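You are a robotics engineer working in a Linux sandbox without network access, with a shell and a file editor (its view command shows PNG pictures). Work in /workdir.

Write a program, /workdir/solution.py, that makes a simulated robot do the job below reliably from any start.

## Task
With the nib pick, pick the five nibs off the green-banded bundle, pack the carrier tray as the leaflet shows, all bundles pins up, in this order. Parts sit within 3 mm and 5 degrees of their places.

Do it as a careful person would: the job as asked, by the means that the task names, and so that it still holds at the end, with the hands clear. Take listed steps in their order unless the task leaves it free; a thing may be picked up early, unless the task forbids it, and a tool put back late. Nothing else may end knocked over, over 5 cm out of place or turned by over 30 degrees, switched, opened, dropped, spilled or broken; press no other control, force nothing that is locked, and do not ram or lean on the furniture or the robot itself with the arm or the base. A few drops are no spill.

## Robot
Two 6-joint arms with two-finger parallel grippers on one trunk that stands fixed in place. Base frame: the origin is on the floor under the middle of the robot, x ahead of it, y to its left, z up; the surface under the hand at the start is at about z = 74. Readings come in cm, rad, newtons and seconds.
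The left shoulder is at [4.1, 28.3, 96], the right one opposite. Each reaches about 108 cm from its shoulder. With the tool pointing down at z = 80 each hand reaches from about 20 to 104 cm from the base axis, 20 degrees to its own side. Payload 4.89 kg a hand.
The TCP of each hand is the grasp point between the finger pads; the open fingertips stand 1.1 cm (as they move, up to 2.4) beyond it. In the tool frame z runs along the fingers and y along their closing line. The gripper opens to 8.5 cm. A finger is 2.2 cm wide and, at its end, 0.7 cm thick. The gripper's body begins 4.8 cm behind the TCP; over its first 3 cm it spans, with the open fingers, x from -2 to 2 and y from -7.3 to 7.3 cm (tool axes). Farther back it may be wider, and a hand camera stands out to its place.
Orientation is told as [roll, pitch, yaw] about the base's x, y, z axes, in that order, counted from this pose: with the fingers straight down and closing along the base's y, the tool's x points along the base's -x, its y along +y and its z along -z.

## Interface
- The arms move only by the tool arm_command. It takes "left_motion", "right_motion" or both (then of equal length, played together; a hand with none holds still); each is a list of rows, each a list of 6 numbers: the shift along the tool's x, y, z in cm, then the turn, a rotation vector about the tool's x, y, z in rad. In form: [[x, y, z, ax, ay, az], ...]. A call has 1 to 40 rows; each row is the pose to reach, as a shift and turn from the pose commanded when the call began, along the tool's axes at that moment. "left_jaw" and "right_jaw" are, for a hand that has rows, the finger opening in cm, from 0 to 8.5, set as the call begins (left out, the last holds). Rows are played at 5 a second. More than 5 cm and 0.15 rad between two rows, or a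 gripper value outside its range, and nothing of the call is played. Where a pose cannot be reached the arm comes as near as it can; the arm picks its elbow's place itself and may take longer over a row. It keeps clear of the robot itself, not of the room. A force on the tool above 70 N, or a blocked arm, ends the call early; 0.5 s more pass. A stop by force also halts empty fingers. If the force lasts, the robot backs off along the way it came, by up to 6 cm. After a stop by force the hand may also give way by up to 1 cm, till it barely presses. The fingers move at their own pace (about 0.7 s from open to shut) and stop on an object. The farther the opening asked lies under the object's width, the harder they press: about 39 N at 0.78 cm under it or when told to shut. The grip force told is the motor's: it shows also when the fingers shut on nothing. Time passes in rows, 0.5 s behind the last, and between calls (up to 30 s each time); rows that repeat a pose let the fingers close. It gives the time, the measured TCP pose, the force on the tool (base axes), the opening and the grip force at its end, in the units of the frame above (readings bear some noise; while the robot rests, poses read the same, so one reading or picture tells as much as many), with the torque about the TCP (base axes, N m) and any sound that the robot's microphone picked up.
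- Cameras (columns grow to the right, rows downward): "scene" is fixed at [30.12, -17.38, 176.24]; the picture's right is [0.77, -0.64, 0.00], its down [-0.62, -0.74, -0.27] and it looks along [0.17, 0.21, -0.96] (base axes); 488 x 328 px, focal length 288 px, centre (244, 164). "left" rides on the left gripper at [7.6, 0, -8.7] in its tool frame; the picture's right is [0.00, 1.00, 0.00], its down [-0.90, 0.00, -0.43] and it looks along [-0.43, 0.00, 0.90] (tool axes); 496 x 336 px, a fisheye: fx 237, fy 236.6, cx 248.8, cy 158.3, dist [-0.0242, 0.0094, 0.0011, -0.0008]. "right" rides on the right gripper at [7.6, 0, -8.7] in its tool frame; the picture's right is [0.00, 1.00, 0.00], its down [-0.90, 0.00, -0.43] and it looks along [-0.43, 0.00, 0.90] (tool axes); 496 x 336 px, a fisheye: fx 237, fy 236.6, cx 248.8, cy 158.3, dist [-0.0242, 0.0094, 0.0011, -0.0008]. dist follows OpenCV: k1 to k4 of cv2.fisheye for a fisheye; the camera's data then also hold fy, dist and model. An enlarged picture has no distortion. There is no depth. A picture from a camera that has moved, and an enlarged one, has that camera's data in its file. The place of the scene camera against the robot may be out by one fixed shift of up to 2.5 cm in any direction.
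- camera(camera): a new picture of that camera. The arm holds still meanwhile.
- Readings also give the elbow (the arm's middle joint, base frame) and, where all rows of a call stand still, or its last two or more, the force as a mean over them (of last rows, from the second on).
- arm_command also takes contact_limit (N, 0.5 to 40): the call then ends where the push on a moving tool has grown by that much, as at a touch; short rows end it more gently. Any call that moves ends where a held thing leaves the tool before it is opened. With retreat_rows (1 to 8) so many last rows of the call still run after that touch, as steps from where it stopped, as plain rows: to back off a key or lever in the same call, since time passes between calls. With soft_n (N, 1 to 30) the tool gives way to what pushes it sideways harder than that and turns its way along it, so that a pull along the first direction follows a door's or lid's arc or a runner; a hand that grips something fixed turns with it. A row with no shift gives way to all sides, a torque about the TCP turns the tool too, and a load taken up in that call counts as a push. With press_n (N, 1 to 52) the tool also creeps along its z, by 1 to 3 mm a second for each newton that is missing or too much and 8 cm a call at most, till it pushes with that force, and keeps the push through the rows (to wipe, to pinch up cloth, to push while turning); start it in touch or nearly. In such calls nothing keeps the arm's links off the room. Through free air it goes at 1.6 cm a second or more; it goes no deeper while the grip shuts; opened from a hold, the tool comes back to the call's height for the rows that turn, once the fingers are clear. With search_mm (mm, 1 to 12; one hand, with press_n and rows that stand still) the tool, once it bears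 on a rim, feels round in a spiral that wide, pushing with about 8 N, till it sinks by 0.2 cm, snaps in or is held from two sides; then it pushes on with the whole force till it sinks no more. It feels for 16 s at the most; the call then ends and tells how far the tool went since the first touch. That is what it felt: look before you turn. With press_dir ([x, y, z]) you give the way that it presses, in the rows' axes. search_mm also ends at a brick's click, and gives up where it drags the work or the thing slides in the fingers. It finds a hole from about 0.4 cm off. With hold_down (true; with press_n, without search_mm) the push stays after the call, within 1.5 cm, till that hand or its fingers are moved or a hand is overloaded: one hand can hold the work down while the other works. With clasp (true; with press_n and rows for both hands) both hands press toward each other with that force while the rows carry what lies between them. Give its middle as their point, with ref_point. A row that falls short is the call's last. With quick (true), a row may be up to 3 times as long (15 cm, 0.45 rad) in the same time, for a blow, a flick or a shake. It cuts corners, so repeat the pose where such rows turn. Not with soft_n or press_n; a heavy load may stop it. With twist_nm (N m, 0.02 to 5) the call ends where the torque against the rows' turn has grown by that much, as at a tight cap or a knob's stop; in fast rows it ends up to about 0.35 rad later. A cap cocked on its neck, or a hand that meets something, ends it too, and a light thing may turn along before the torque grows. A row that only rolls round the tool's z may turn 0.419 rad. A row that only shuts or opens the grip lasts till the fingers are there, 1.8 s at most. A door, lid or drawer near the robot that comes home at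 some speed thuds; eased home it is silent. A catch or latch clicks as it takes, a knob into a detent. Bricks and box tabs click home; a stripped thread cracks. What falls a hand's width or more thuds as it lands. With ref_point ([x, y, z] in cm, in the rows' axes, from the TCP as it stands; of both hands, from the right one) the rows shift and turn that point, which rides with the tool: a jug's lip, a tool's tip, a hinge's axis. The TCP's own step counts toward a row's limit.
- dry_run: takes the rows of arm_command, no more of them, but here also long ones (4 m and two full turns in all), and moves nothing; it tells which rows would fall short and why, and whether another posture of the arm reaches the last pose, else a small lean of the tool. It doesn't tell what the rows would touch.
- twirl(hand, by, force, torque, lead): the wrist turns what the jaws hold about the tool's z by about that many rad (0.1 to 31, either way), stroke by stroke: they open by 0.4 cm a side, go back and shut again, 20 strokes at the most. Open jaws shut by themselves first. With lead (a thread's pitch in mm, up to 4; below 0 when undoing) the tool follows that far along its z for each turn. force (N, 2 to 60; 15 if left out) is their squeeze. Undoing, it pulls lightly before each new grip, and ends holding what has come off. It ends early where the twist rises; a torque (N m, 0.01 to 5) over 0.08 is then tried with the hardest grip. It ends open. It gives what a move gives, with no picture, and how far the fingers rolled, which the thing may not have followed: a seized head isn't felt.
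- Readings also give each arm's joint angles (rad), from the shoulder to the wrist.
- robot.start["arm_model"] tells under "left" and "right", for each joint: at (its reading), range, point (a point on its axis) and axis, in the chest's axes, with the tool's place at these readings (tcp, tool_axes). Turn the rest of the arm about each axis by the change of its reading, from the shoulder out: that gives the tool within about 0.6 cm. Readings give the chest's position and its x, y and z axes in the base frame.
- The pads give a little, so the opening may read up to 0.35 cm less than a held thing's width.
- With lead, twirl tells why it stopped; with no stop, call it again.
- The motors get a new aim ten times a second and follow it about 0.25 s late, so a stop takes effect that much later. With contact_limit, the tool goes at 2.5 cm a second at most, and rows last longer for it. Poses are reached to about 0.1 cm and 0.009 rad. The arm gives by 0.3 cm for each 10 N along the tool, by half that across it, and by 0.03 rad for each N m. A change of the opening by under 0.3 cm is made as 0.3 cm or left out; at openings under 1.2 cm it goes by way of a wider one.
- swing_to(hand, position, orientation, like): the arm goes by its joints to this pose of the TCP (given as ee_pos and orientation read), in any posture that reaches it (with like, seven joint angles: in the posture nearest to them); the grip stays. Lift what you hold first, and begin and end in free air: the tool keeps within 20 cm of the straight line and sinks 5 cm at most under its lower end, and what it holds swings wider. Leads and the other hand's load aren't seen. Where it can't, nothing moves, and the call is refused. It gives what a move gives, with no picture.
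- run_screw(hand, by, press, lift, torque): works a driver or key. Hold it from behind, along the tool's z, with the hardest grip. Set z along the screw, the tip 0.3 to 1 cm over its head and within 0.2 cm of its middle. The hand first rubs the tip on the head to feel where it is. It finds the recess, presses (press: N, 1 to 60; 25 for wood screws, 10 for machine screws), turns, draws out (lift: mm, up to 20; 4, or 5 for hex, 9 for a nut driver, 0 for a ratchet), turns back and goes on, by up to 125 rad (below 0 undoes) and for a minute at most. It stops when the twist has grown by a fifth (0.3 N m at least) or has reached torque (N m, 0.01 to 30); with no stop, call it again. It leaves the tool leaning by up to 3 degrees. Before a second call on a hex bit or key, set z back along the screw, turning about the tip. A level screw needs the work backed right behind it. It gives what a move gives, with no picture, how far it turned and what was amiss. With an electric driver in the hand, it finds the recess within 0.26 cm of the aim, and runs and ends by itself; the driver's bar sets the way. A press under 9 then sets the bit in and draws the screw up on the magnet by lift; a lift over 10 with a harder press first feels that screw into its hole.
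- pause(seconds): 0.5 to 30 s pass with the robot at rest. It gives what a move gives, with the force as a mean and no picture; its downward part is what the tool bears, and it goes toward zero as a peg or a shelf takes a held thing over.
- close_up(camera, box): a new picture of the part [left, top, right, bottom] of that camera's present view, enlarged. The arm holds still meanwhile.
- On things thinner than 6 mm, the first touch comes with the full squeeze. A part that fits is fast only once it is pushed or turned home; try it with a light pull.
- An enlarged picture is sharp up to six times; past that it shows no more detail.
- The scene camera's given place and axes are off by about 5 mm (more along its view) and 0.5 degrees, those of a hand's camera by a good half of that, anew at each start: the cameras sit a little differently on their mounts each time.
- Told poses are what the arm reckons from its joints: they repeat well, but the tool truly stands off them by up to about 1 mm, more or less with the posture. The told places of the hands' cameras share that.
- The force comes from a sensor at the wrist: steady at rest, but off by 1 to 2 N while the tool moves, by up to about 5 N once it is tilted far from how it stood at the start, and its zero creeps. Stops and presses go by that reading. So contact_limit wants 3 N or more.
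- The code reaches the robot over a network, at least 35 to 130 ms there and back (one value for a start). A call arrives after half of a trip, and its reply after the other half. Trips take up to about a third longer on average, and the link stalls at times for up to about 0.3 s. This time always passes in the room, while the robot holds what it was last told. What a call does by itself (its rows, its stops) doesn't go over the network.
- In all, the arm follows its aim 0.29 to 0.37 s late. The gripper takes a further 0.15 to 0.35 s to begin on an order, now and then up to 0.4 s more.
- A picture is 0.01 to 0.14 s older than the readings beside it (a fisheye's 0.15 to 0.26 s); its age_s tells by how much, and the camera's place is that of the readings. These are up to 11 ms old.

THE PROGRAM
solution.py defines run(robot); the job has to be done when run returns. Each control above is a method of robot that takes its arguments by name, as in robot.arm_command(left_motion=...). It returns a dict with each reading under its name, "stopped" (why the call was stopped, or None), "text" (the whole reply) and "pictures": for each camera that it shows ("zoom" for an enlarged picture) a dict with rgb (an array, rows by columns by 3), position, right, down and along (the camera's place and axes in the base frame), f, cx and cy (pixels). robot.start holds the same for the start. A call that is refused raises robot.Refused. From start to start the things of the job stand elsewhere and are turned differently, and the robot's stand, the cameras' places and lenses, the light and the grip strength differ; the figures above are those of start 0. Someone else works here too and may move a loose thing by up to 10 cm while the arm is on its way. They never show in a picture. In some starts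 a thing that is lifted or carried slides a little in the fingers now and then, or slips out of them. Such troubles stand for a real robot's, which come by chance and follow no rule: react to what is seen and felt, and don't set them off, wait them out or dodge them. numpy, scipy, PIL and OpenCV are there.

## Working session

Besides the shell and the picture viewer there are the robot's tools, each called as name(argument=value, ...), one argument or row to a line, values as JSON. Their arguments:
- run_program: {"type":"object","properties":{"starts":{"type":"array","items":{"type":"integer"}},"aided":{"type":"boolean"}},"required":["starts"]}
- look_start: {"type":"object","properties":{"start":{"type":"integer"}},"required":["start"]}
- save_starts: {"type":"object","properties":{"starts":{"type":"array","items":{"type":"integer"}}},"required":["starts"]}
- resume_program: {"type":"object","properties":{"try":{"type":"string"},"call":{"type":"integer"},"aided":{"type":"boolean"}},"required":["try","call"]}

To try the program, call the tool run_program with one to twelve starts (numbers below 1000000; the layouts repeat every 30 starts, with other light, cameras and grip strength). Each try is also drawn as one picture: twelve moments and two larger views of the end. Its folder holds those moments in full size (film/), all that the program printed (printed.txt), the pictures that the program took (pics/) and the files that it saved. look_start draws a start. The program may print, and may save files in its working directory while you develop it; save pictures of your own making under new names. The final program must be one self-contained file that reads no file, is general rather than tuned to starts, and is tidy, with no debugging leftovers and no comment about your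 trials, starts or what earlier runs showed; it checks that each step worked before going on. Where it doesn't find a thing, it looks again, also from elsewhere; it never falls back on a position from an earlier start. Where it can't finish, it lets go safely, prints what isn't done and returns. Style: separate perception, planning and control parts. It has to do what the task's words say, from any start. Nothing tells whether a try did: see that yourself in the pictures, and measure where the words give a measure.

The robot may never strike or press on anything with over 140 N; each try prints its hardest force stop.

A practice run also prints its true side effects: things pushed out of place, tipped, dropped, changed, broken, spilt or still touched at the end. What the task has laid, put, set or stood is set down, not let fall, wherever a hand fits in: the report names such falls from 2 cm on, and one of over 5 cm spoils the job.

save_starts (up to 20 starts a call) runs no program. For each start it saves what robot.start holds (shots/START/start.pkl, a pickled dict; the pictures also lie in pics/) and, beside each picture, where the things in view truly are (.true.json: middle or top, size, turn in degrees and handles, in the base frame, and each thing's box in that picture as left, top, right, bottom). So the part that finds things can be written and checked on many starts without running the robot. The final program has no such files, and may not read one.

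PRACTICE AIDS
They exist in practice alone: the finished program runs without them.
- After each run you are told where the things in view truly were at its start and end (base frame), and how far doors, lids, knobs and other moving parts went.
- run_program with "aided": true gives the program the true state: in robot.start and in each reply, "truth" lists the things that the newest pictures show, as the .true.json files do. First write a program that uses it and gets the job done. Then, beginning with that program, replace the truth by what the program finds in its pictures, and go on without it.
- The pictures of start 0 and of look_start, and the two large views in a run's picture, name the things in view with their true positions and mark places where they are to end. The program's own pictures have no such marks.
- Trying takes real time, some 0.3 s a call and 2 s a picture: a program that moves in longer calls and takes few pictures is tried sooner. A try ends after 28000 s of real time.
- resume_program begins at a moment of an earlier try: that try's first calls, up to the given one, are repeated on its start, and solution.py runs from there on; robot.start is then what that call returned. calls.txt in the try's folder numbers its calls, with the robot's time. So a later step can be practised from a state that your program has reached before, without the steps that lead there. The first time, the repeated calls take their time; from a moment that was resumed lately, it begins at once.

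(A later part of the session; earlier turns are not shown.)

```bash
cd /workdir && cat src/a_geom.py src/b_kin.py src/b_parts.py src/c_view.py
```

```text
import collections
import contextlib
import copy
import functools
import itertools

import numpy as np
import cv2
from scipy import ndimage
from scipy.optimize import least_squares
from scipy.spatial.transform import Rotation

HANDS = ("left", "right")
OTHER = {"left": "right", "right": "left"}
SIDE = {"left": 1.0, "right": -1.0}
UP = np.array([0.0, 0.0, 1.0])
TABLE = 74.0
HALF_TURN = np.diag([1.0, -1.0, -1.0])
TOOL_DOWN = np.diag([-1.0, 1.0, -1.0])
CAMERA_AT = np.array([7.6, 0.0, -8.7])
CAMERA_AXIS = np.array([-0.43, 0.0, 0.903])


class Trouble(Exception):
    """A step did not work."""


# ---------------------------------------------------------------- geometry

def unit(v):
    v = np.asarray(v, float)
    return v / np.linalg.norm(v)


def turn(vector):
    return Rotation.from_rotvec(vector).as_matrix()


def turn_vector(matrix):
    return Rotation.from_matrix(matrix).as_rotvec()


def about_z(angle):
    return turn([0.0, 0.0, angle])


def heading(angle):
    return np.array([np.cos(angle), np.sin(angle), 0.0])


def bearing(v):
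    return float(np.arctan2(v[1], v[0]))


def wrap(angle, period=2 * np.pi):
    return (angle + period / 2) % period - period / 2


class Pose:
    """A rigid frame: origin p and axes R (as columns)."""

    def __init__(self, p=(0.0, 0.0, 0.0), R=None):
        self.p = np.array(p, float)
        self.R = np.eye(3) if R is None else np.array(R, float)

    def __matmul__(self, other):
        return Pose(self.p + self.R @ other.p, self.R @ other.R)

    def __call__(self, points):
        return np.asarray(points, float) @ self.R.T + self.p

    def inverse(self):
        return Pose(-self.R.T @ self.p, self.R.T)

    def local(self, points):
        return (np.asarray(points, float) - self.p) @ self.R

    def shifted(self, shift):
        return Pose(self.p + shift, self.R)

    def nudged(self, twist):
        """The frame after a shift and a turn along its own axes."""
        return self @ Pose(twist[:3], turn(twist[3:]))

    def twist_to(self, other):
        step = self.inverse() @ other
        return np.r_[step.p, turn_vector(step.R)]

    def blend(self, other, share):
        return self.nudged(self.twist_to(other) * share)

    @property
    def yaw(self):
        return bearing(self.R[:, 0])


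def upright(pose):
    """Whether a frame's z points up: a bundle's pins, or a divider's slots."""
    return pose.R[2, 2] > 0.7


def lying(pose):
    return abs(pose.R[2, 2]) < 0.7


def apart(a, b):
    """The level distance between two points."""
    return float(np.hypot(a[0] - b[0], a[1] - b[1]))


def pose_distance(a, b):
    """How far two poses lie apart, with 0.1 rad counted as 1 cm."""
    return float(np.linalg.norm(a.twist_to(b) * [1, 1, 1, 10, 10, 10]))


def tool_axes(yaw, pitch=0.0):
    """Tool pointing down, camera looking toward `yaw`; pitch > 0 swings the fingers that way."""
    return about_z(yaw) @ turn([0.0, -pitch, 0.0]) @ TOOL_DOWN


# -------------------------------------------------------------- kinematics

class ArmModel:
    """Forward and inverse kinematics of one arm, from the model that the robot tells."""

    USED = [0, 1, 3, 4, 5, 6]

    def __init__(self, model, chest):
        pick = lambda key: np.array(model[key], float)[self.USED]
        self.home, self.limits = pick("at"), pick("range")
        self.points, self.axes = pick("point") + chest, pick("axis")
        self.tool = Pose(np.array(model["tcp"]) + chest,
                         Rotation.from_matrix(np.array(model["tool_axes"]).T).as_matrix())

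    def chain(self, q):
        """The tool's pose, and the points and axes of the joints."""
        R, t = np.eye(3), np.zeros(3)
        points, axes = [], []
        for point, axis, step in zip(self.points, self.axes, turn(self.axes * (q - self.home)[:, None])):
            points.append(R @ point + t)
            axes.append(R @ axis)
            t = t + R @ (point - step @ point)
            R = R @ step
        return Pose(t, R) @ self.tool, np.array(points), np.array(axes)

    def solve(self, goal, seed, rounds=25):
        """Joint angles near `seed` that reach `goal`, or None."""
        q = np.array(seed, float)
        for _ in range(rounds):
            tool, points, axes = self.chain(q)
            miss = np.r_[(goal.p - tool.p) / 30, turn_vector(goal.R @ tool.R.T)]
            if np.abs(miss).max() < 1e-3:
                return q
            J = np.vstack([np.cross(axes, tool.p - points).T / 30, axes.T])
            step = np.linalg.solve(J.T @ J + 1e-4 * np.eye(6), J.T @ miss)
            q += step / max(1.0, np.abs(step).max() / 0.5)
            q[2] = max(q[2], 0.05)
        return None

    def margin(self, q):
        """How far, in rad, a posture stays from joint limits, a straight elbow and a flat wrist."""
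        return min((q - self.limits[:, 0]).min(), (self.limits[:, 1] - q).min(),
                   q[2] - 0.22, q[4] - 0.25, np.pi - 0.25 - q[4])

    def posture(self, goal):
        """The working posture (elbow up, wrist unflipped) for a tool pose, or None."""
        wrist = goal.p - 24.2 * goal.R[:, 2] - self.points[0]
        reach = np.hypot(wrist[0], wrist[1])
        if reach > 96:
            return None
        seed = np.array([0.0, 0.4, 1.5, 1.9, np.pi / 2, 0.0])
        plain = self.chain(seed)[0]
        seed[0] = wrap(bearing(wrist) - bearing(plain.p - self.points[0])) * self.axes[0, 2]
        plain, _, axes = self.chain(seed)
        roll = Rotation.from_matrix(plain.R.T @ goal.R).as_quat()
        seed[5] = wrap(2 * np.arctan2(roll[2], roll[3])) * np.sign(axes[5] @ plain.R[:, 2])
        q = self.solve(goal, seed)
        if q is not None:
            q[5] = wrap(q[5])
        return q

    def ease(self, goal):
        """The posture's margin for a tool pose; negative where it is out of reach."""
        q = self.posture(goal)
        return -1.0 if q is None else self.margin(q)

    def within(self, goal):
        """The pose, drawn toward the shoulder by as much as it takes to reach it (4 cm at most)."""
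        inward = -heading(bearing(goal.p - self.points[0]))
        for pull in np.arange(0, 4.1, 0.5):
            if self.ease(goal.shifted(inward * pull)) > 0.02:
                return goal.shifted(inward * pull)
        return goal

    def stretch(self):
        """How far from the shoulder's axis the tool can work pointing straight down."""
        ahead = lambda r: Pose([self.points[0, 0] + r, self.points[0, 1], TABLE + 15], tool_axes(0))
        return max(r for r in np.arange(70, 110, 0.5) if self.ease(ahead(r)) > 0.12)

    def slack(self, points):
        """By how much points lie within that reach."""
        return self.stretch - np.linalg.norm((np.asarray(points) - self.points[0])[..., :2], axis=-1)


# ------------------------------------------------------------------- shapes

def box(half_x, half_y, low, high, x=0.0, y=0.0):
    return np.array([[x + sx * half_x, y + sy * half_y, z]
                     for z in (low, high) for sx in (-1, 1) for sy in (-1, 1)])


def ring(radius, z, count=24):
    angles = np.arange(count) * 2 * np.pi / count
    return np.column_stack([radius * np.cos(angles), radius * np.sin(angles), np.full(count, z)])


def cylinder(radius, low, high):
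    return np.vstack([ring(radius, low), ring(radius, high)])


def rounded(half_x, half_y, radius, z):
    return np.vstack([ring(radius, z, 16) + [sx * (half_x - radius), sy * (half_y - radius), 0]
                      for sx in (-1, 1) for sy in (-1, 1)])


def fingertip(gap):
    """How far the fingertips stand beyond the TCP at an opening."""
    return -3.29 + np.sqrt(32.5 - (gap / 2 - 0.6) ** 2)


def gripper_solids(gap):
    """Fingers, links and palm as convex solids in the tool frame."""
    half, tip, knuckle = gap / 2, fingertip(gap), 6.3 + gap / 7.5
    finger = [(half, tip), (half + 0.7, tip), (half + 1.25, tip - 0.7), (half + 1.25, tip - 4.1), (half, tip - 4.1)]
    links = [(half - 0.05, tip - 3.9), (half + 3.1, tip - 4.3), (knuckle, -6.5), (knuckle, -9.3), (0.2, -8.0)]
    palm = [(0, -4.8), (2.0, -4.9), (4.1, -8.0), (0, -9.5)]
    return [np.array([[x, side * y, z] for y, z in profile for x in (-depth, depth)])
            for profile, depth in ((finger, 1.1), (links, 1.9), (palm, 2.0)) for side in (-1, 1)]


TRAY_PARTS = [box(7.95, 7.95, 0, 2.85), box(8.4, 8.4, 2.85, 3.23), box(7.86, 7.86, 3.23, 4.35)]
TRAY_FLOOR, TRAY_RIM, TRAY_LEDGE, CELL = 0.4, 4.35, 3.23, 5.0
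BIN_HALF, BIN_RIM, BIN_FLOOR = np.array([9.55, 13.08]), 2.2, 0.3
BIN_PARTS = [np.vstack([rounded(*BIN_HALF, 3.0, 1.69), rounded(*BIN_HALF - 0.2, 2.8, BIN_RIM)])]

BUNDLE_RADIUS, CAP, BAND, CORE, RIM, PINS, PIN_CIRCLE = 2.05, 0.85, 2.95, 5.68, 6.0, 6.77, 1.14
BUNDLES = ("bundle", "green bundle")
FIFTH = 2 * np.pi / 5
WEDGE = np.array([[0.24, 0], [1.65, -1.02], [1.81, -0.5], [1.86, 0], [1.81, 0.5], [1.65, 1.02]])
WEDGES = [np.column_stack([WEDGE, np.full(len(WEDGE), CORE)]) @ about_z(k * FIFTH).T for k in range(5)]

DIVIDER_HALF, DIVIDER_HEIGHT, DIVIDER_THICK, SLOT = 7.6, 3.8, 0.3, 2.5
RACK_FLOOR, RACK_PITCH = 0.4, 3.4

PICK_RADIUS, PICK_REST, NEEDLE = 0.55, 1.7, 6.45
PICK_TAPE = cylinder(0.574, -4.74, 4.15)[:, [2, 0, 1]]
HOOD_HALF, HOOD_ROOF, KNOB_TOP, KNOB_RADIUS = 8.35, 4.22, 6.5, 1.28
KNOB_PARTS = [cylinder(KNOB_RADIUS, HOOD_ROOF, KNOB_TOP)]
PICK_CONE = np.vstack([ring(0.475, 4.15), ring(0.406, 4.94), ring(0.208, 5.62)])[:, [2, 0, 1]]
RIM_OFFSET = 0.095
NIBS = np.array([heading(k * FIFTH) * 1.13 - UP * 0.14 for k in range(5)])


# ------------------------------------------------------ perception: pictures

class View:
    """An enlarged picture with the place of the camera that took it."""

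    def __init__(self, picture, correction=np.zeros(6)):
        self.rgb = np.asarray(picture["rgb"]).astype(np.float32)
        self.told = camera_pose(picture)
        self.eye = self.told.nudged(correction)
        self.focal = float(picture["f"])
        self.centre = np.array([picture["cx"], picture["cy"]]) - 0.5
        self.size = np.array(self.rgb.shape[1::-1])
        self.blocked = np.zeros(self.rgb.shape[:2], bool)

    def seen_in(self, frame):
        """The same picture, with its camera given in another frame."""
        view = copy.copy(self)
        view.eye = frame.inverse() @ self.eye
        return view

    def project(self, points, eye=None):
        q = (eye or self.eye).local(points)
        return self.centre + self.focal * q[..., :2] / np.maximum(q[..., 2:], 0.1)

    def rays(self, pixels):
        q = (np.asarray(pixels, float) - self.centre) / self.focal
        rays = np.concatenate([q, np.ones_like(q[..., :1])], axis=-1) @ self.eye.R.T
        return rays / np.linalg.norm(rays, axis=-1, keepdims=True)

    def on_plane(self, pixels, point, normal=UP):
        rays = self.rays(pixels)
        return self.eye.p + rays * ((np.asarray(point) - self.eye.p) @ normal / (rays @ normal))[..., None]

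    def at_height(self, pixels, z):
        return self.on_plane(pixels, UP * z)

    def scale(self, point):
        """Pixels per cm at a point."""
        return self.focal / self.eye.local(point)[..., 2]

    def sample(self, pixels, image=None):
        image = self.rgb if image is None else image
        pixels = np.asarray(pixels, np.float32)
        flat = pixels.reshape(-1, 2)
        padded = np.vstack([flat, np.zeros((-len(flat) % 512 + 512, 2), np.float32)]).reshape(-1, 512, 2)
        values = cv2.remap(image, padded, None, cv2.INTER_LINEAR, borderMode=cv2.BORDER_REPLICATE)
        return values.reshape((-1,) + image.shape[2:])[:len(flat)].reshape(pixels.shape[:-1] + image.shape[2:])

    def silhouette(self, solids, margin=0.0):
        """The pixels that the convex solids cover, grown by `margin` pixels."""
        mask = np.zeros(self.rgb.shape[:2], np.uint8)
        for solid in solids:
            corners = np.clip(self.project(solid), -20000, 20000).round().astype(np.int32)
            cv2.fillConvexPoly(mask, cv2.convexHull(corners), 1)
        if margin < 1 or not mask.any():
            return mask > 0
        return cv2.distanceTransform(1 - mask, cv2.DIST_L2, 3) <= margin

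    def shows(self, pixels, hidden=None, border=3):
        """Which pixels lie in the picture and are hidden neither by the gripper nor by `hidden`."""
        inside = np.all((pixels >= border) & (pixels <= self.size - 1 - border), axis=-1)
        column, row = np.moveaxis(np.clip(pixels, 0, self.size - 1).round().astype(int), -1, 0)
        return inside & ~(self.blocked if hidden is None else self.blocked | hidden)[row, column]


def camera_pose(picture):
    axes = np.column_stack([picture["right"], picture["down"], picture["along"]])
    return Pose(picture["position"], Rotation.from_matrix(axes).as_matrix())


def triangulate(views, pixels):
    """The point nearest to the sight lines through the given pixels."""
    A, b = np.zeros((3, 3)), np.zeros(3)
    for view, pixel in zip(views, pixels):
        ray = view.rays(pixel)
        across = np.eye(3) - np.outer(ray, ray)
        A, b = A + across, b + across @ view.eye.p
    return np.linalg.solve(A, b)


def blueness(rgb):
    return (rgb[..., 2] - np.maximum(rgb[..., 0], 0.6 * rgb[..., 1])) / (rgb[..., 2] + rgb[..., 0] + 20)


def blue_excess(rgb):
    return rgb[..., 2] - rgb[..., 0]


def paleness(rgb):
    return rgb[..., :2].mean(axis=-1)


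def greyness(rgb):
    return rgb.min(axis=-1)


def vividness(rgb):
    return rgb[..., :2].max(axis=-1) - rgb[..., 2]


def warmth(rgb):
    return 250 * (rgb[..., 0] - rgb[..., 2]) / (rgb[..., 0] + rgb[..., 2] + 40)
```

```bash
cd /workdir && cat src/d_fit.py src/e_blue.py src/f_bundle.py
```

```text
# ------------------------------------------------ perception: outline fitting

def hull_of(pixels):
    return cv2.convexHull(pixels.astype(np.float32), returnPoints=False)[:, 0]


def hull_normals(corners):
    along = np.roll(corners, -1, axis=0) - corners
    normals = np.column_stack([along[:, 1], -along[:, 0]]) / np.maximum(np.linalg.norm(along, axis=1), 1e-9)[:, None]
    return normals * np.sign(np.sum(normals * (corners - corners.mean(axis=0))))


def covered(view, pixels, solids, margin):
    """Which pixels lie within `margin` pixels of the picture of any of the convex solids."""
    hit = np.zeros(len(pixels), bool)
    for solid in solids:
        corners = view.project(solid)
        corners = corners[hull_of(corners)]
        normals = hull_normals(corners)
        hit |= (pixels @ normals.T - np.sum(corners * normals, axis=1)).max(axis=1) < margin
    return hit


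def outline(view, pose, parts, spacing=5.0):
    """Points (in the thing's frame) on the outline of its convex parts, with outward normals in the picture."""
    points, normals = [], []
    for index, part in enumerate(parts):
        pixels = view.project(pose(part))
        order = hull_of(pixels)
        lengths = np.linalg.norm(np.roll(pixels[order], -1, axis=0) - pixels[order], axis=1)
        ends = np.cumsum(lengths)
        places = np.arange(spacing / 2, min(ends[-1], 6000), spacing)
        side = np.searchsorted(ends, places)
        share = (1 - (ends[side] - places) / lengths[side])[:, None]
        found = part[order[side]] * (1 - share) + part[np.roll(order, -1)[side]] * share
        others = [pose(p) for i, p in enumerate(parts) if i != index]
        free = ~covered(view, view.project(pose(found)), others, 1.0)
        points.append(found[free])
        normals.append(hull_normals(pixels[order])[side][free])
    return np.vstack(points), np.vstack(normals)


def picture_normals(view, pose, points, outward):
    """Unit vectors in the picture along which the points move when they go `outward`."""
    normals = view.project(pose(points + 0.02 * np.asarray(outward))) - view.project(pose(points))
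    return normals / (np.linalg.norm(normals, axis=1, keepdims=True) + 1e-9)


def profiles(view, image, pixels, normals, reach):
    """Values of `image` along each normal, in half-pixel steps, smoothed along the edge."""
    steps = np.arange(-reach - 3, reach + 3.1, 0.5)
    tangents = normals[:, ::-1] * [1, -1]
    lines = pixels[:, None] + steps[None, :, None] * normals[:, None]
    return steps, np.mean([view.sample(lines + k * tangents[:, None], image) for k in (-2, -1, 0, 1, 2)], axis=0)


def pick_peaks(steps, response, reach, least, share):
    """Per row, the place of the last peak that is at least `least` and `share` of the highest."""
    before, here, after = response[:, :-2], response[:, 1:-1], response[:, 2:]
    peaks = (here > before) & (here >= after) & (here > least) & (np.abs(steps[1:-1]) <= reach)
    peaks &= here >= share * np.where(peaks, here, 0).max(axis=1, keepdims=True)
    index = peaks.shape[1] - 1 - np.argmax(peaks[:, ::-1], axis=1)
    a, b, c = (v[np.arange(len(index)), index] for v in (before, here, after))
    return steps[index + 1] + 0.25 * (a - c) / np.minimum(a - 2 * b + c, -1e-6), peaks.any(axis=1)


class Edges:
    """Where a picture shows the edges that belong to given points of a model."""

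    def __init__(self, view, pose, points, normals, image, reach, least, hidden=None, share=0.35, ridge=0.0, either=False):
        pixels = view.project(pose(points))
        usable = view.shows(pixels, hidden) & view.shows(pixels + normals * (2 + reach / 2), hidden)
        self.view, self.tried = view, int(usable.sum())
        self.points, self.normals, self.pixels = points[usable], normals[usable], pixels[usable]
        if self.tried:
            steps, values = profiles(view, image, self.pixels, self.normals, reach + 2 * ridge)
            if ridge:
                response = ndimage.gaussian_filter1d(values, 2 * ridge, axis=1, order=2, mode="nearest") * -(2 * ridge) ** 2
            else:
                response = ndimage.gaussian_filter1d(values, 2.0, axis=1, order=1, mode="nearest") * -5
            offsets, found = pick_peaks(steps, np.abs(response) if either else response, reach, least, share)
            self.pixels = (self.pixels + offsets[:, None] * self.normals)[found]
            self.points, self.normals = self.points[found], self.normals[found]

    def misses(self, pose, eye=None):
        return np.sum((self.view.project(pose(self.points), eye) - self.pixels) * self.normals, axis=1)


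def fit_pose(pose, measure, freedoms, reaches, slack=1.0):
    """Moves a pose till its model lies on the edges that `measure(pose, reach)` finds.

    `freedoms` are rows of shift and turn in the thing's own axes, each scaled to what is plausible.
    Gives the pose and the share of the model's points that found their edge.
    """
    freedoms = np.asarray(freedoms, float)
    for reach in reaches:
        edges = measure(pose, reach)
        if sum(len(e.points) for e in edges) < 12:
            return pose, 0.0
        misses = lambda x: np.concatenate([e.misses(pose.nudged(x @ freedoms)) for e in edges] + [0.3 * x])
        result = least_squares(misses, np.zeros(len(freedoms)), loss="cauchy", f_scale=slack * max(0.5, reach / 5))
        pose = pose.nudged(result.x @ freedoms)
    good = np.sum(np.abs(result.fun[:-len(freedoms)]) < 1.2 * slack)
    return pose, float(good / max(sum(e.tried for e in edges), 30))


def free(x=0.0, y=0.0, z=0.0, roll=0.0, pitch=0.0, yaw=0.0):
    scales = np.diag([x, y, z, roll, pitch, yaw])
    return scales[scales.any(axis=1)]


# ------------------------------------------------- perception: tray and bins

class TopMap:
    """Pictures projected onto a level plane."""

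    def __init__(self, views, z, centre, half, step):
        self.z, self.step = z, step
        self.corner = np.asarray(centre[:2]) - half
        counts = (2 * np.broadcast_to(half, 2) / step).astype(int)
        self.points = self.point(np.moveaxis(np.indices(counts), 0, -1))
        self.rgb = np.zeros((*counts, 3), np.float32)
        steepness = np.zeros(counts)
        for view in views:
            pixels = view.project(self.points)
            sight = view.eye.p - self.points
            steep = sight[..., 2] / np.linalg.norm(sight, axis=-1) * view.shows(pixels)
            better = steep > steepness
            self.rgb[better], steepness[better] = view.sample(pixels)[better], steep[better]
        self.seen = steepness > 0

    def point(self, cell):
        flat = self.corner + np.asarray(cell) * self.step
        return np.concatenate([flat, np.full_like(flat[..., :1], self.z)], axis=-1)

    def stencil(self, radius, yaw):
        """Coordinates of a square patch of cells, along and across a direction."""
        count = int(radius / self.step)
        x, y = (np.indices((2 * count + 1,) * 2) - count) * self.step
        return x * np.cos(yaw) + y * np.sin(yaw), y * np.cos(yaw) - x * np.sin(yaw)

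    def mean_under(self, values, stencil, least_seen=0.5):
        """For each cell, the mean of the seen values under a stencil centred there; NaN if too little is seen."""
        kernel = (stencil / stencil.sum()).astype(np.float32)
        total, seen = (cv2.filter2D(np.float32(v), -1, kernel, borderType=cv2.BORDER_CONSTANT)
                       for v in (values * self.seen, self.seen))
        return np.where(seen > least_seen, total / np.maximum(seen, 1e-3), np.nan)

    def best_places(self, scores, yaws, least, spacing, count):
        """The best-scoring places, as level poses with their scores, from one score map per yaw."""
        scores = np.nan_to_num(np.array(scores), nan=-9.0)
        best, places = scores.max(axis=0), []
        while len(places) < count and best.max() > least:
            cell = np.unravel_index(best.argmax(), best.shape)
            yaw = yaws[scores[:, cell[0], cell[1]].argmax()]
            places.append((Pose(self.points[cell], about_z(yaw)), float(best[cell])))
            best[np.linalg.norm(self.points - self.points[cell], axis=-1) < spacing] = -9.0
        return places


class Strip:
    """A top map turned so that its columns run along a direction, for quick means along lines."""

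    def __init__(self, top, yaw):
        self.size, self.step = top.seen.shape[::-1], top.step
        self.spin = cv2.getRotationMatrix2D(tuple((np.array(self.size) - 1) / 2), -np.degrees(yaw), 1.0)

    def take(self, values):
        return cv2.warpAffine(np.float32(values), self.spin, self.size, borderMode=cv2.BORDER_REPLICATE)

    def give(self, values):
        return cv2.warpAffine(values, self.spin, self.size, flags=cv2.INTER_LINEAR | cv2.WARP_INVERSE_MAP, borderValue=-9)

    def cells(self, length):
        return int(round(length / self.step))

    def aside(self, values, offset):
        return np.roll(values, -self.cells(offset), axis=1)

    def mean(self, values, start, end, width=0.0):
        box_size = (self.cells(width) | 1, self.cells(end - start) | 1)
        return np.roll(cv2.blur(values, box_size), -self.cells((start + end) / 2), axis=0)


def blue_frames(top, half, period, count):
    """Places where a blue rectangular rim of the given half sizes has no blue round it."""
    blue = blueness(top.rgb) > 0.25
    yaws, scores = np.arange(0, period, np.radians(6)), []
    for yaw in yaws:
        along, across = top.stencil(np.hypot(*half) + 4, yaw)
        beyond = np.maximum(np.abs(along) - half[0], np.abs(across) - half[1])
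        scores.append(top.mean_under(blue, (beyond > -1.5) & (beyond < -0.2))
                      - top.mean_under(blue, (beyond > 0.5) & (beyond < 2.2), 0.4))
    return top.best_places(scores, yaws, 0.4, 6.0, count)


def bins_and_tray(views, centre, half):
    """Rough poses of the bins, and of the tray or None."""
    bins = [pose for pose, score in blue_frames(TopMap(views, TABLE + BIN_RIM, centre, half, 0.4), BIN_HALF, np.pi, 2) if score > 0.7]
    trays = [pose for pose, score in blue_frames(TopMap(views, TABLE + TRAY_LEDGE, centre, half, 0.4), (8.1, 8.1), np.pi / 2, 8)
             if score > 0.55 and all(apart(pose.p, other.p) > 15 for other in bins)]
    for pose in bins + trays:
        pose.p[2] = TABLE
    return bins, trays[0] if trays else None


def pale_shares(views, centre, half, front):
    """A top map, and in what share of the views each place behind `front` is clearly paler than the table."""
    pale, seen = 0, 0
    for view in views:
        top = TopMap([view], TABLE + 0.5, centre, half, 0.3)
        grey, neutral = greyness(top.rgb), top.seen & (blueness(top.rgb) < 0.2) & (top.points[..., 0] > front)
        pale, seen = pale + (neutral & (grey > 1.38 * np.percentile(grey[neutral], 35))), seen + top.seen
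    return TopMap(views, TABLE + 0.5, centre, half, 0.3), pale / np.maximum(seen, 1)


def backdrop_foot(top, pale):
    """Where wide pale things, such as the leaflet, begin behind the work: arrays of y and of x."""
    patch = np.ones((int(7 / top.step) | 1, int(27 / top.step) | 1), np.uint8)
    wide = pale & (cv2.dilate(np.uint8(top.mean_under(pale, patch) > 0.72), patch) > 0)
    foot = np.where(wide, top.points[..., 0], 500.0).min(axis=0)
    return top.points[0, :, 1], ndimage.minimum_filter1d(ndimage.median_filter(foot, 21), 11)


def pale_spots(top, pale):
    """Pale patches, each as a level pose with its half length and width."""
    labels, count = ndimage.label(ndimage.binary_dilation(pale, iterations=2))
    spots = []
    for label in range(1, count + 1):
        cells = np.argwhere(pale & (labels == label)).astype(np.float32)
        if len(cells) * top.step ** 2 > 2.5:
            middle, size, angle = cv2.minAreaRect(cells)
            spots.append((Pose(top.point(middle) - UP * 0.5, about_z(np.radians(angle))), np.array(size) * top.step / 2))
    return spots


def blue_edges(view, pose, parts, reach, hidden=None):
    return Edges(view, pose, *outline(view, pose, parts), blue_excess(view.rgb), reach, 14, hidden)


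def fit_blue(view, pose, parts, freedoms, doubt, hidden=None):
    """Fits the outline of a blue thing that is known within `doubt` cm."""
    widest = doubt * view.scale(pose.p)
    reaches = [r for r in (40, 24, 14, 8) if r < 1.5 * widest] + [5, 3]
    return fit_pose(pose, lambda p, reach: [blue_edges(view, p, parts, reach, hidden)], freedoms, reaches)


def calibrate(views, tray, correction):
    """How a hand camera truly sits, and the tray's pose, from several views of the tray."""
    loose = free(x=1, y=1, z=1, yaw=0.1)
    spread = np.array([0.4, 0.4, 0.5, 0.008, 0.008, 0.008])
    for reach in (6, 3):
        edges = []
        for view in views:
            view.eye = view.told.nudged(correction)
            own, _ = fit_blue(view, tray, TRAY_PARTS, free(1, 1, 1, 0.02, 0.02, 0.1), 1.2 if reach > 3 else 0.3)
            edges.append(blue_edges(view, own, TRAY_PARTS, 3))
        def misses(x):
            pose = tray.nudged(x[6:] @ loose)
            return np.concatenate([e.misses(pose, e.view.told.nudged(x[:6] * spread)) for e in edges] + [x[:6]])
        result = least_squares(misses, np.r_[correction / spread, np.zeros(4)], loss="soft_l1", f_scale=0.5)
        correction, tray = result.x[:6] * spread, tray.nudged(result.x[6:] @ loose)
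    errors = [np.median(np.abs(e.misses(tray, e.view.told.nudged(correction)))) / e.view.scale(tray.p)
              if len(e.points) > 30 else np.inf for e in edges]
    return correction, tray, np.array(errors)


# ------------------------------------------------------- perception: bundles

# A bundle's frame has its origin on the cap end and z toward the pins.

def band_pixels(rgb, green):
    red, verdant, blue = np.moveaxis(rgb, -1, 0)
    if green:
        return verdant - np.maximum(red, blue) > 12 + 0.1 * verdant
    return (red - blue > 15 + 0.33 * red) & (verdant > 0.55 * red) & (verdant < red)


def wedge_stencil(top, yaw):
    along, across = top.stencil(2.0, yaw)
    radius, angle = np.hypot(along, across), np.abs(wrap(np.arctan2(across, along), FIFTH))
    seam = radius * np.sin(FIFTH / 2 - angle)
    return np.float32(np.clip(np.minimum(seam - 0.1, 1.92 - radius) / 0.12, 0, 1)), np.float32(radius < 2.0)


def standing_bundles(view, centre, half, floor):
    """Bundles that show their five pale wedges from above. `floor(point)` is the height that they stand at."""
    top = TopMap([view], floor(centre) + CORE, centre, half + 2.0, 0.1)
    image = np.float32(paleness(top.rgb))
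    yaws, scores = np.arange(0, FIFTH - 0.01, np.radians(6)), []
    for yaw in yaws:
        wedges, disc = wedge_stencil(top, yaw)
        mean = lambda values, stencil: top.mean_under(values, stencil, 0.6)
        bright, level = mean(image, wedges), mean(image, disc)
        inner = disc * (np.hypot(*top.stencil(2.0, 0.0)) < 1.5)
        seams = (bright - mean(image, inner * (1 - wedges))) / (bright + 20)
        spread = np.sqrt(np.maximum(mean(image ** 2, wedges) - bright ** 2, 0)) / (bright + 20)
        scores.append(np.minimum(seams, (bright - level) / (bright + 20) * 3) - spread)
    found = []
    for pose, _ in top.best_places(scores, yaws, 0.05, 3.0, 9):
        pose.p = view.at_height(view.project(pose.p), floor(pose.p) + CORE) - UP * CORE
        pose, share = fit_wedges(view, pose, free(x=0.3, y=0.3, yaw=0.1), 0.25)
        if share > 0.45:
            found.append(pose)
    return found


def wedge_edges(view, pose, reach):
    points, normals = map(np.vstack, zip(*(outline(view, pose, [wedge], 3.0) for wedge in WEDGES)))
    return Edges(view, pose, points, normals, paleness(view.rgb), reach, 5, share=1.0)


def fit_wedges(view, pose, freedoms, doubt=0.3):
    scale = view.scale(pose([0, 0, CORE]))
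    reaches = [max(2.0, scale * r) for r in (doubt, 0.15, 0.1, 0.1)]
    return fit_pose(pose, lambda p, reach: [wedge_edges(view, p, reach)], freedoms, reaches, max(0.6, scale / 30))


def lying_pose(view, pixels, floor):
    """The pose of a lying bundle from the pixels of its band, with either end as the pin end."""
    level = view.at_height(pixels, floor + 2.0)
    rays, points = view.rays(pixels), level
    for _ in range(4):
        flat = points[:, :2] - points[:, :2].mean(axis=0)
        across = np.r_[np.linalg.eigh(flat.T @ flat)[1][:, 1], 0]
        along = np.cross(across, UP)
        slant = rays - np.outer(rays @ along, along)
        low, high = np.percentile(level @ across, [1, 99])
        aside = (level @ across - (low + high) / 2) / np.linalg.norm(slant, axis=1)
        miss, ahead = aside * slant[:, 2], aside * (slant @ across)
        depth = (np.sqrt(np.maximum(2.1 ** 2 - miss ** 2, 0)) + ahead) / np.linalg.norm(slant, axis=1)
        points = level - rays * depth[:, None]
    middle = across * (low + high) / 2 + along * np.median(points @ along) + UP * (floor + 2.0)
    return Pose(middle - along * BAND, np.column_stack([UP, np.cross(along, UP), along])), high - low


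def flipped(pose):
    return pose @ Pose([0, 0, 2 * BAND], HALF_TURN)


def skin(view, pose, low, high, radius=2.0, spread=0.6):
    """Colours on the side of a bundle that faces the camera, between two distances from the cap end."""
    facing = bearing(pose.local(view.eye.p))
    points = np.array([heading(facing + a) * radius + UP * z
                       for z in np.linspace(low, high, 5) for a in np.linspace(-spread, spread, 15)])
    pixels = view.project(pose(points))
    return view.sample(pixels)[view.shows(pixels)]


def cap_likeness(view, pose):
    """How much the end at the origin looks like the opaque, bluish cap."""
    tip, cap, core = skin(view, pose, 0.08, 0.25), skin(view, pose, 0.42, 0.7), skin(view, pose, 1.1, 2.3)
    if min(len(tip), len(cap), len(core)) < 20:
        return None
    level = np.median(paleness(core)) + 1
    tint = (np.median(blue_excess(cap)) - np.median(blue_excess(core))) / level
    return min(tint, 0.1) + 0.1 * min(np.median(paleness(tip)) / level, 1.0)


def body_edges(view, pose, reach):
    points, normals = outline(view, pose, [cylinder(2.0, 0, RIM)], 3.0)
    useful = points[:, 2] < CORE - 0.4
    return Edges(view, pose, points[useful], normals[useful], paleness(view.rgb), reach, 8, share=0.6)


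def fit_body(view, pose):
    scale = view.scale(pose.p)
    return fit_pose(pose, lambda p, reach: [body_edges(view, p, reach)], free(y=0.4, z=0.4, roll=0.15),
                    [max(2.0, scale * r) for r in (0.6, 0.35, 0.25)], max(0.8, scale / 9))


def lying_bundles(view, floor, green):
    """Bundles whose band runs over them as they lie."""
    band = band_pixels(view.rgb, green) & ~view.blocked
    labels, count = ndimage.label(ndimage.binary_dilation(band, iterations=2))
    found = []
    for label in range(1, count + 1):
        pixels = np.argwhere(band & (labels == label))[:, ::-1]
        if len(pixels) < 15:
            continue
        pose, width = lying_pose(view, pixels, floor(view.at_height(pixels.mean(axis=0), TABLE + 3.5)))
        ends = [cap_likeness(view, p) for p in (pose, flipped(pose))]
        if not 3.2 < width < 5.0 or None in ends:
            continue
        pose, share = fit_body(view, pose if ends[0] > ends[1] else flipped(pose))
        sides = [np.median(paleness(skin(view, pose, *zone)) if len(skin(view, pose, *zone)) else 0) for zone in ((1, 2.4), (3.5, 5))]
        if share > 0.5 and min(sides) > 0.75 * max(sides):
            found.append(pose)
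    return found


def girth(view, pose, z, spread):
    """Points round the five-lobed side of a bundle where it faces the camera, with their normals in the picture."""
    angles = bearing(pose.local(view.eye.p)) + np.arange(-spread, spread, 0.04)
    outward = np.array([heading(a) for a in angles])
    points = outward * (2.06 - 0.04 * np.cos(5 * angles))[:, None] + UP * z
    along = np.gradient(view.project(pose(points)), axis=0)
    normals = along[:, ::-1] * [1, -1] / np.linalg.norm(along, axis=1, keepdims=True)
    return points, normals * np.sign(np.sum(normals * picture_normals(view, pose, points, outward)))


def fit_hanging(view, pose, freedoms):
    """Fits a bundle that hangs in the fingers by its band and by the edge of its caps."""
    scale = view.scale(pose.p)
    band = lambda p, reach: Edges(view, p, *girth(view, p, BAND + 0.16, 1.45), vividness(view.rgb), reach, 4, share=1.0, ridge=0.07 * scale)
    caps = lambda p, reach: Edges(view, p, *girth(view, p, 0.16, 1.25), paleness(view.rgb), reach, 8, share=0.7)
    pose, _ = fit_pose(pose, lambda p, reach: [band(p, reach)], freedoms * 0.05, [scale * r for r in (1.3, 0.5)], 2.0)
    return fit_pose(pose, lambda p, reach: [band(p, reach), caps(p, reach)], freedoms, [scale * r for r in (0.6, 0.3, 0.15, 0.12)], 2.0)


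def band_count(view, pose, green):
    """At how many of some points round a bundle's waist a band of that colour shows."""
    return int(band_pixels(skin(view, pose, BAND - 0.3, BAND + 0.3, spread=1.0), green).sum())


def bundles(view, centre, half, floor, green):
    standing = [pose for pose in standing_bundles(view, centre, half, floor)
                if band_count(view, pose, not green) <= max(3, band_count(view, pose, green))]
    return standing + [pose for pose in lying_bundles(view, floor, green)
                       if all(apart(pose([0, 0, BAND]), other.p) > 3.0 for other in standing)]


# ---------------------------------------------- perception: cap end and nibs
# The cap's frame has z pointing out of the bundle and x through one nib.

def rim_edges(view, cap, reach):
    """The pale rims of the five caps, which run in pairs beside the seams."""
    pair = np.array([[r, side * RIM_OFFSET, 0] for side in (-1, 1) for r in np.arange(0.45, 1.8, 0.05)])
    angles = (np.arange(5) + 0.5) * FIFTH
    points = np.vstack([pair @ about_z(a).T for a in angles])
    aside = np.repeat([heading(a + np.pi / 2) for a in angles], len(pair), axis=0)
    scale = view.scale(cap.p)
    return Edges(view, cap, points, picture_normals(view, cap, points, aside), view.rgb.mean(axis=-1),
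                 reach * scale, 1.0, share=1.0, ridge=0.04 * scale)


def rim_star(view, guess, doubt):
    """Where the five pairs of rims meet, in the plane of a guess."""
    top = TopMap([view.seen_in(guess)], 0.0, (0, 0), doubt + 2.1, RIM_OFFSET / 3)
    level = np.log(top.rgb.mean(axis=-1) + 10)
    lines = []
    for yaw in np.radians(np.arange(0, 360, 3.0)):
        strip = Strip(top, yaw)
        turned = cv2.blur(strip.take(level), (3, 5))
        ridge = np.clip(turned - (strip.aside(turned, -RIM_OFFSET) + strip.aside(turned, RIM_OFFSET)) / 2, -0.15, 0.15)
        pair = np.minimum(strip.aside(ridge, -RIM_OFFSET), strip.aside(ridge, RIM_OFFSET))
        lines.append(strip.give(strip.mean(pair, 0.4, 1.8)))
    stars = np.reshape(lines, (5, 24) + level.shape).mean(axis=0)
    places = top.best_places(stars, np.radians(np.arange(0, 72, 3.0)) + FIFTH / 2, 0.012, 0.15, 2)
    log("star", [round(score, 3) for _, score in places])
    return guess @ places[0][0] if places else None


def find_cap(views, guess, doubt):
    """The pose of a cap end that faces the camera, from views taken side by side; None if it is not there."""
    stars = [rim_star(view, guess, doubt) for view in views]
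    if any(star is None for star in stars):
        return None
    cap = Pose(triangulate(views, [view.project(star.p) for view, star in zip(views, stars)]), stars[0].R)
    cap, share = fit_pose(cap, lambda p, reach: [rim_edges(view, p, reach) for view in views],
                          free(0.2, 0.2, 0.3, 0.01, 0.01, 0.1), [0.09, 0.07, 0.06], 1.5)
    log("cap share", round(share, 2))
    fifths = round(bearing(guess.R.T @ cap.R[:, 0]) / FIFTH)
    return cap @ Pose(R=about_z(-fifths * FIFTH)) if share > 0.55 else None


def nib_relief(view, nib):
    """How strongly the picture is shaded where a nib would be, in grey levels."""
    scale = view.scale(nib)
    grey = cv2.GaussianBlur(view.rgb.mean(axis=-1), (0, 0), 0.03 * scale)
    offsets = np.vstack([ring(r, 0)[:, :2] for r in (0.04, 0.08, 0.12, 0.16)])
    values = view.sample(view.project(nib) + offsets * scale, grey)
    plane = np.column_stack([offsets, np.ones(len(offsets))])
    return float(np.std(values - plane @ np.linalg.lstsq(plane, values, rcond=None)[0]))
```

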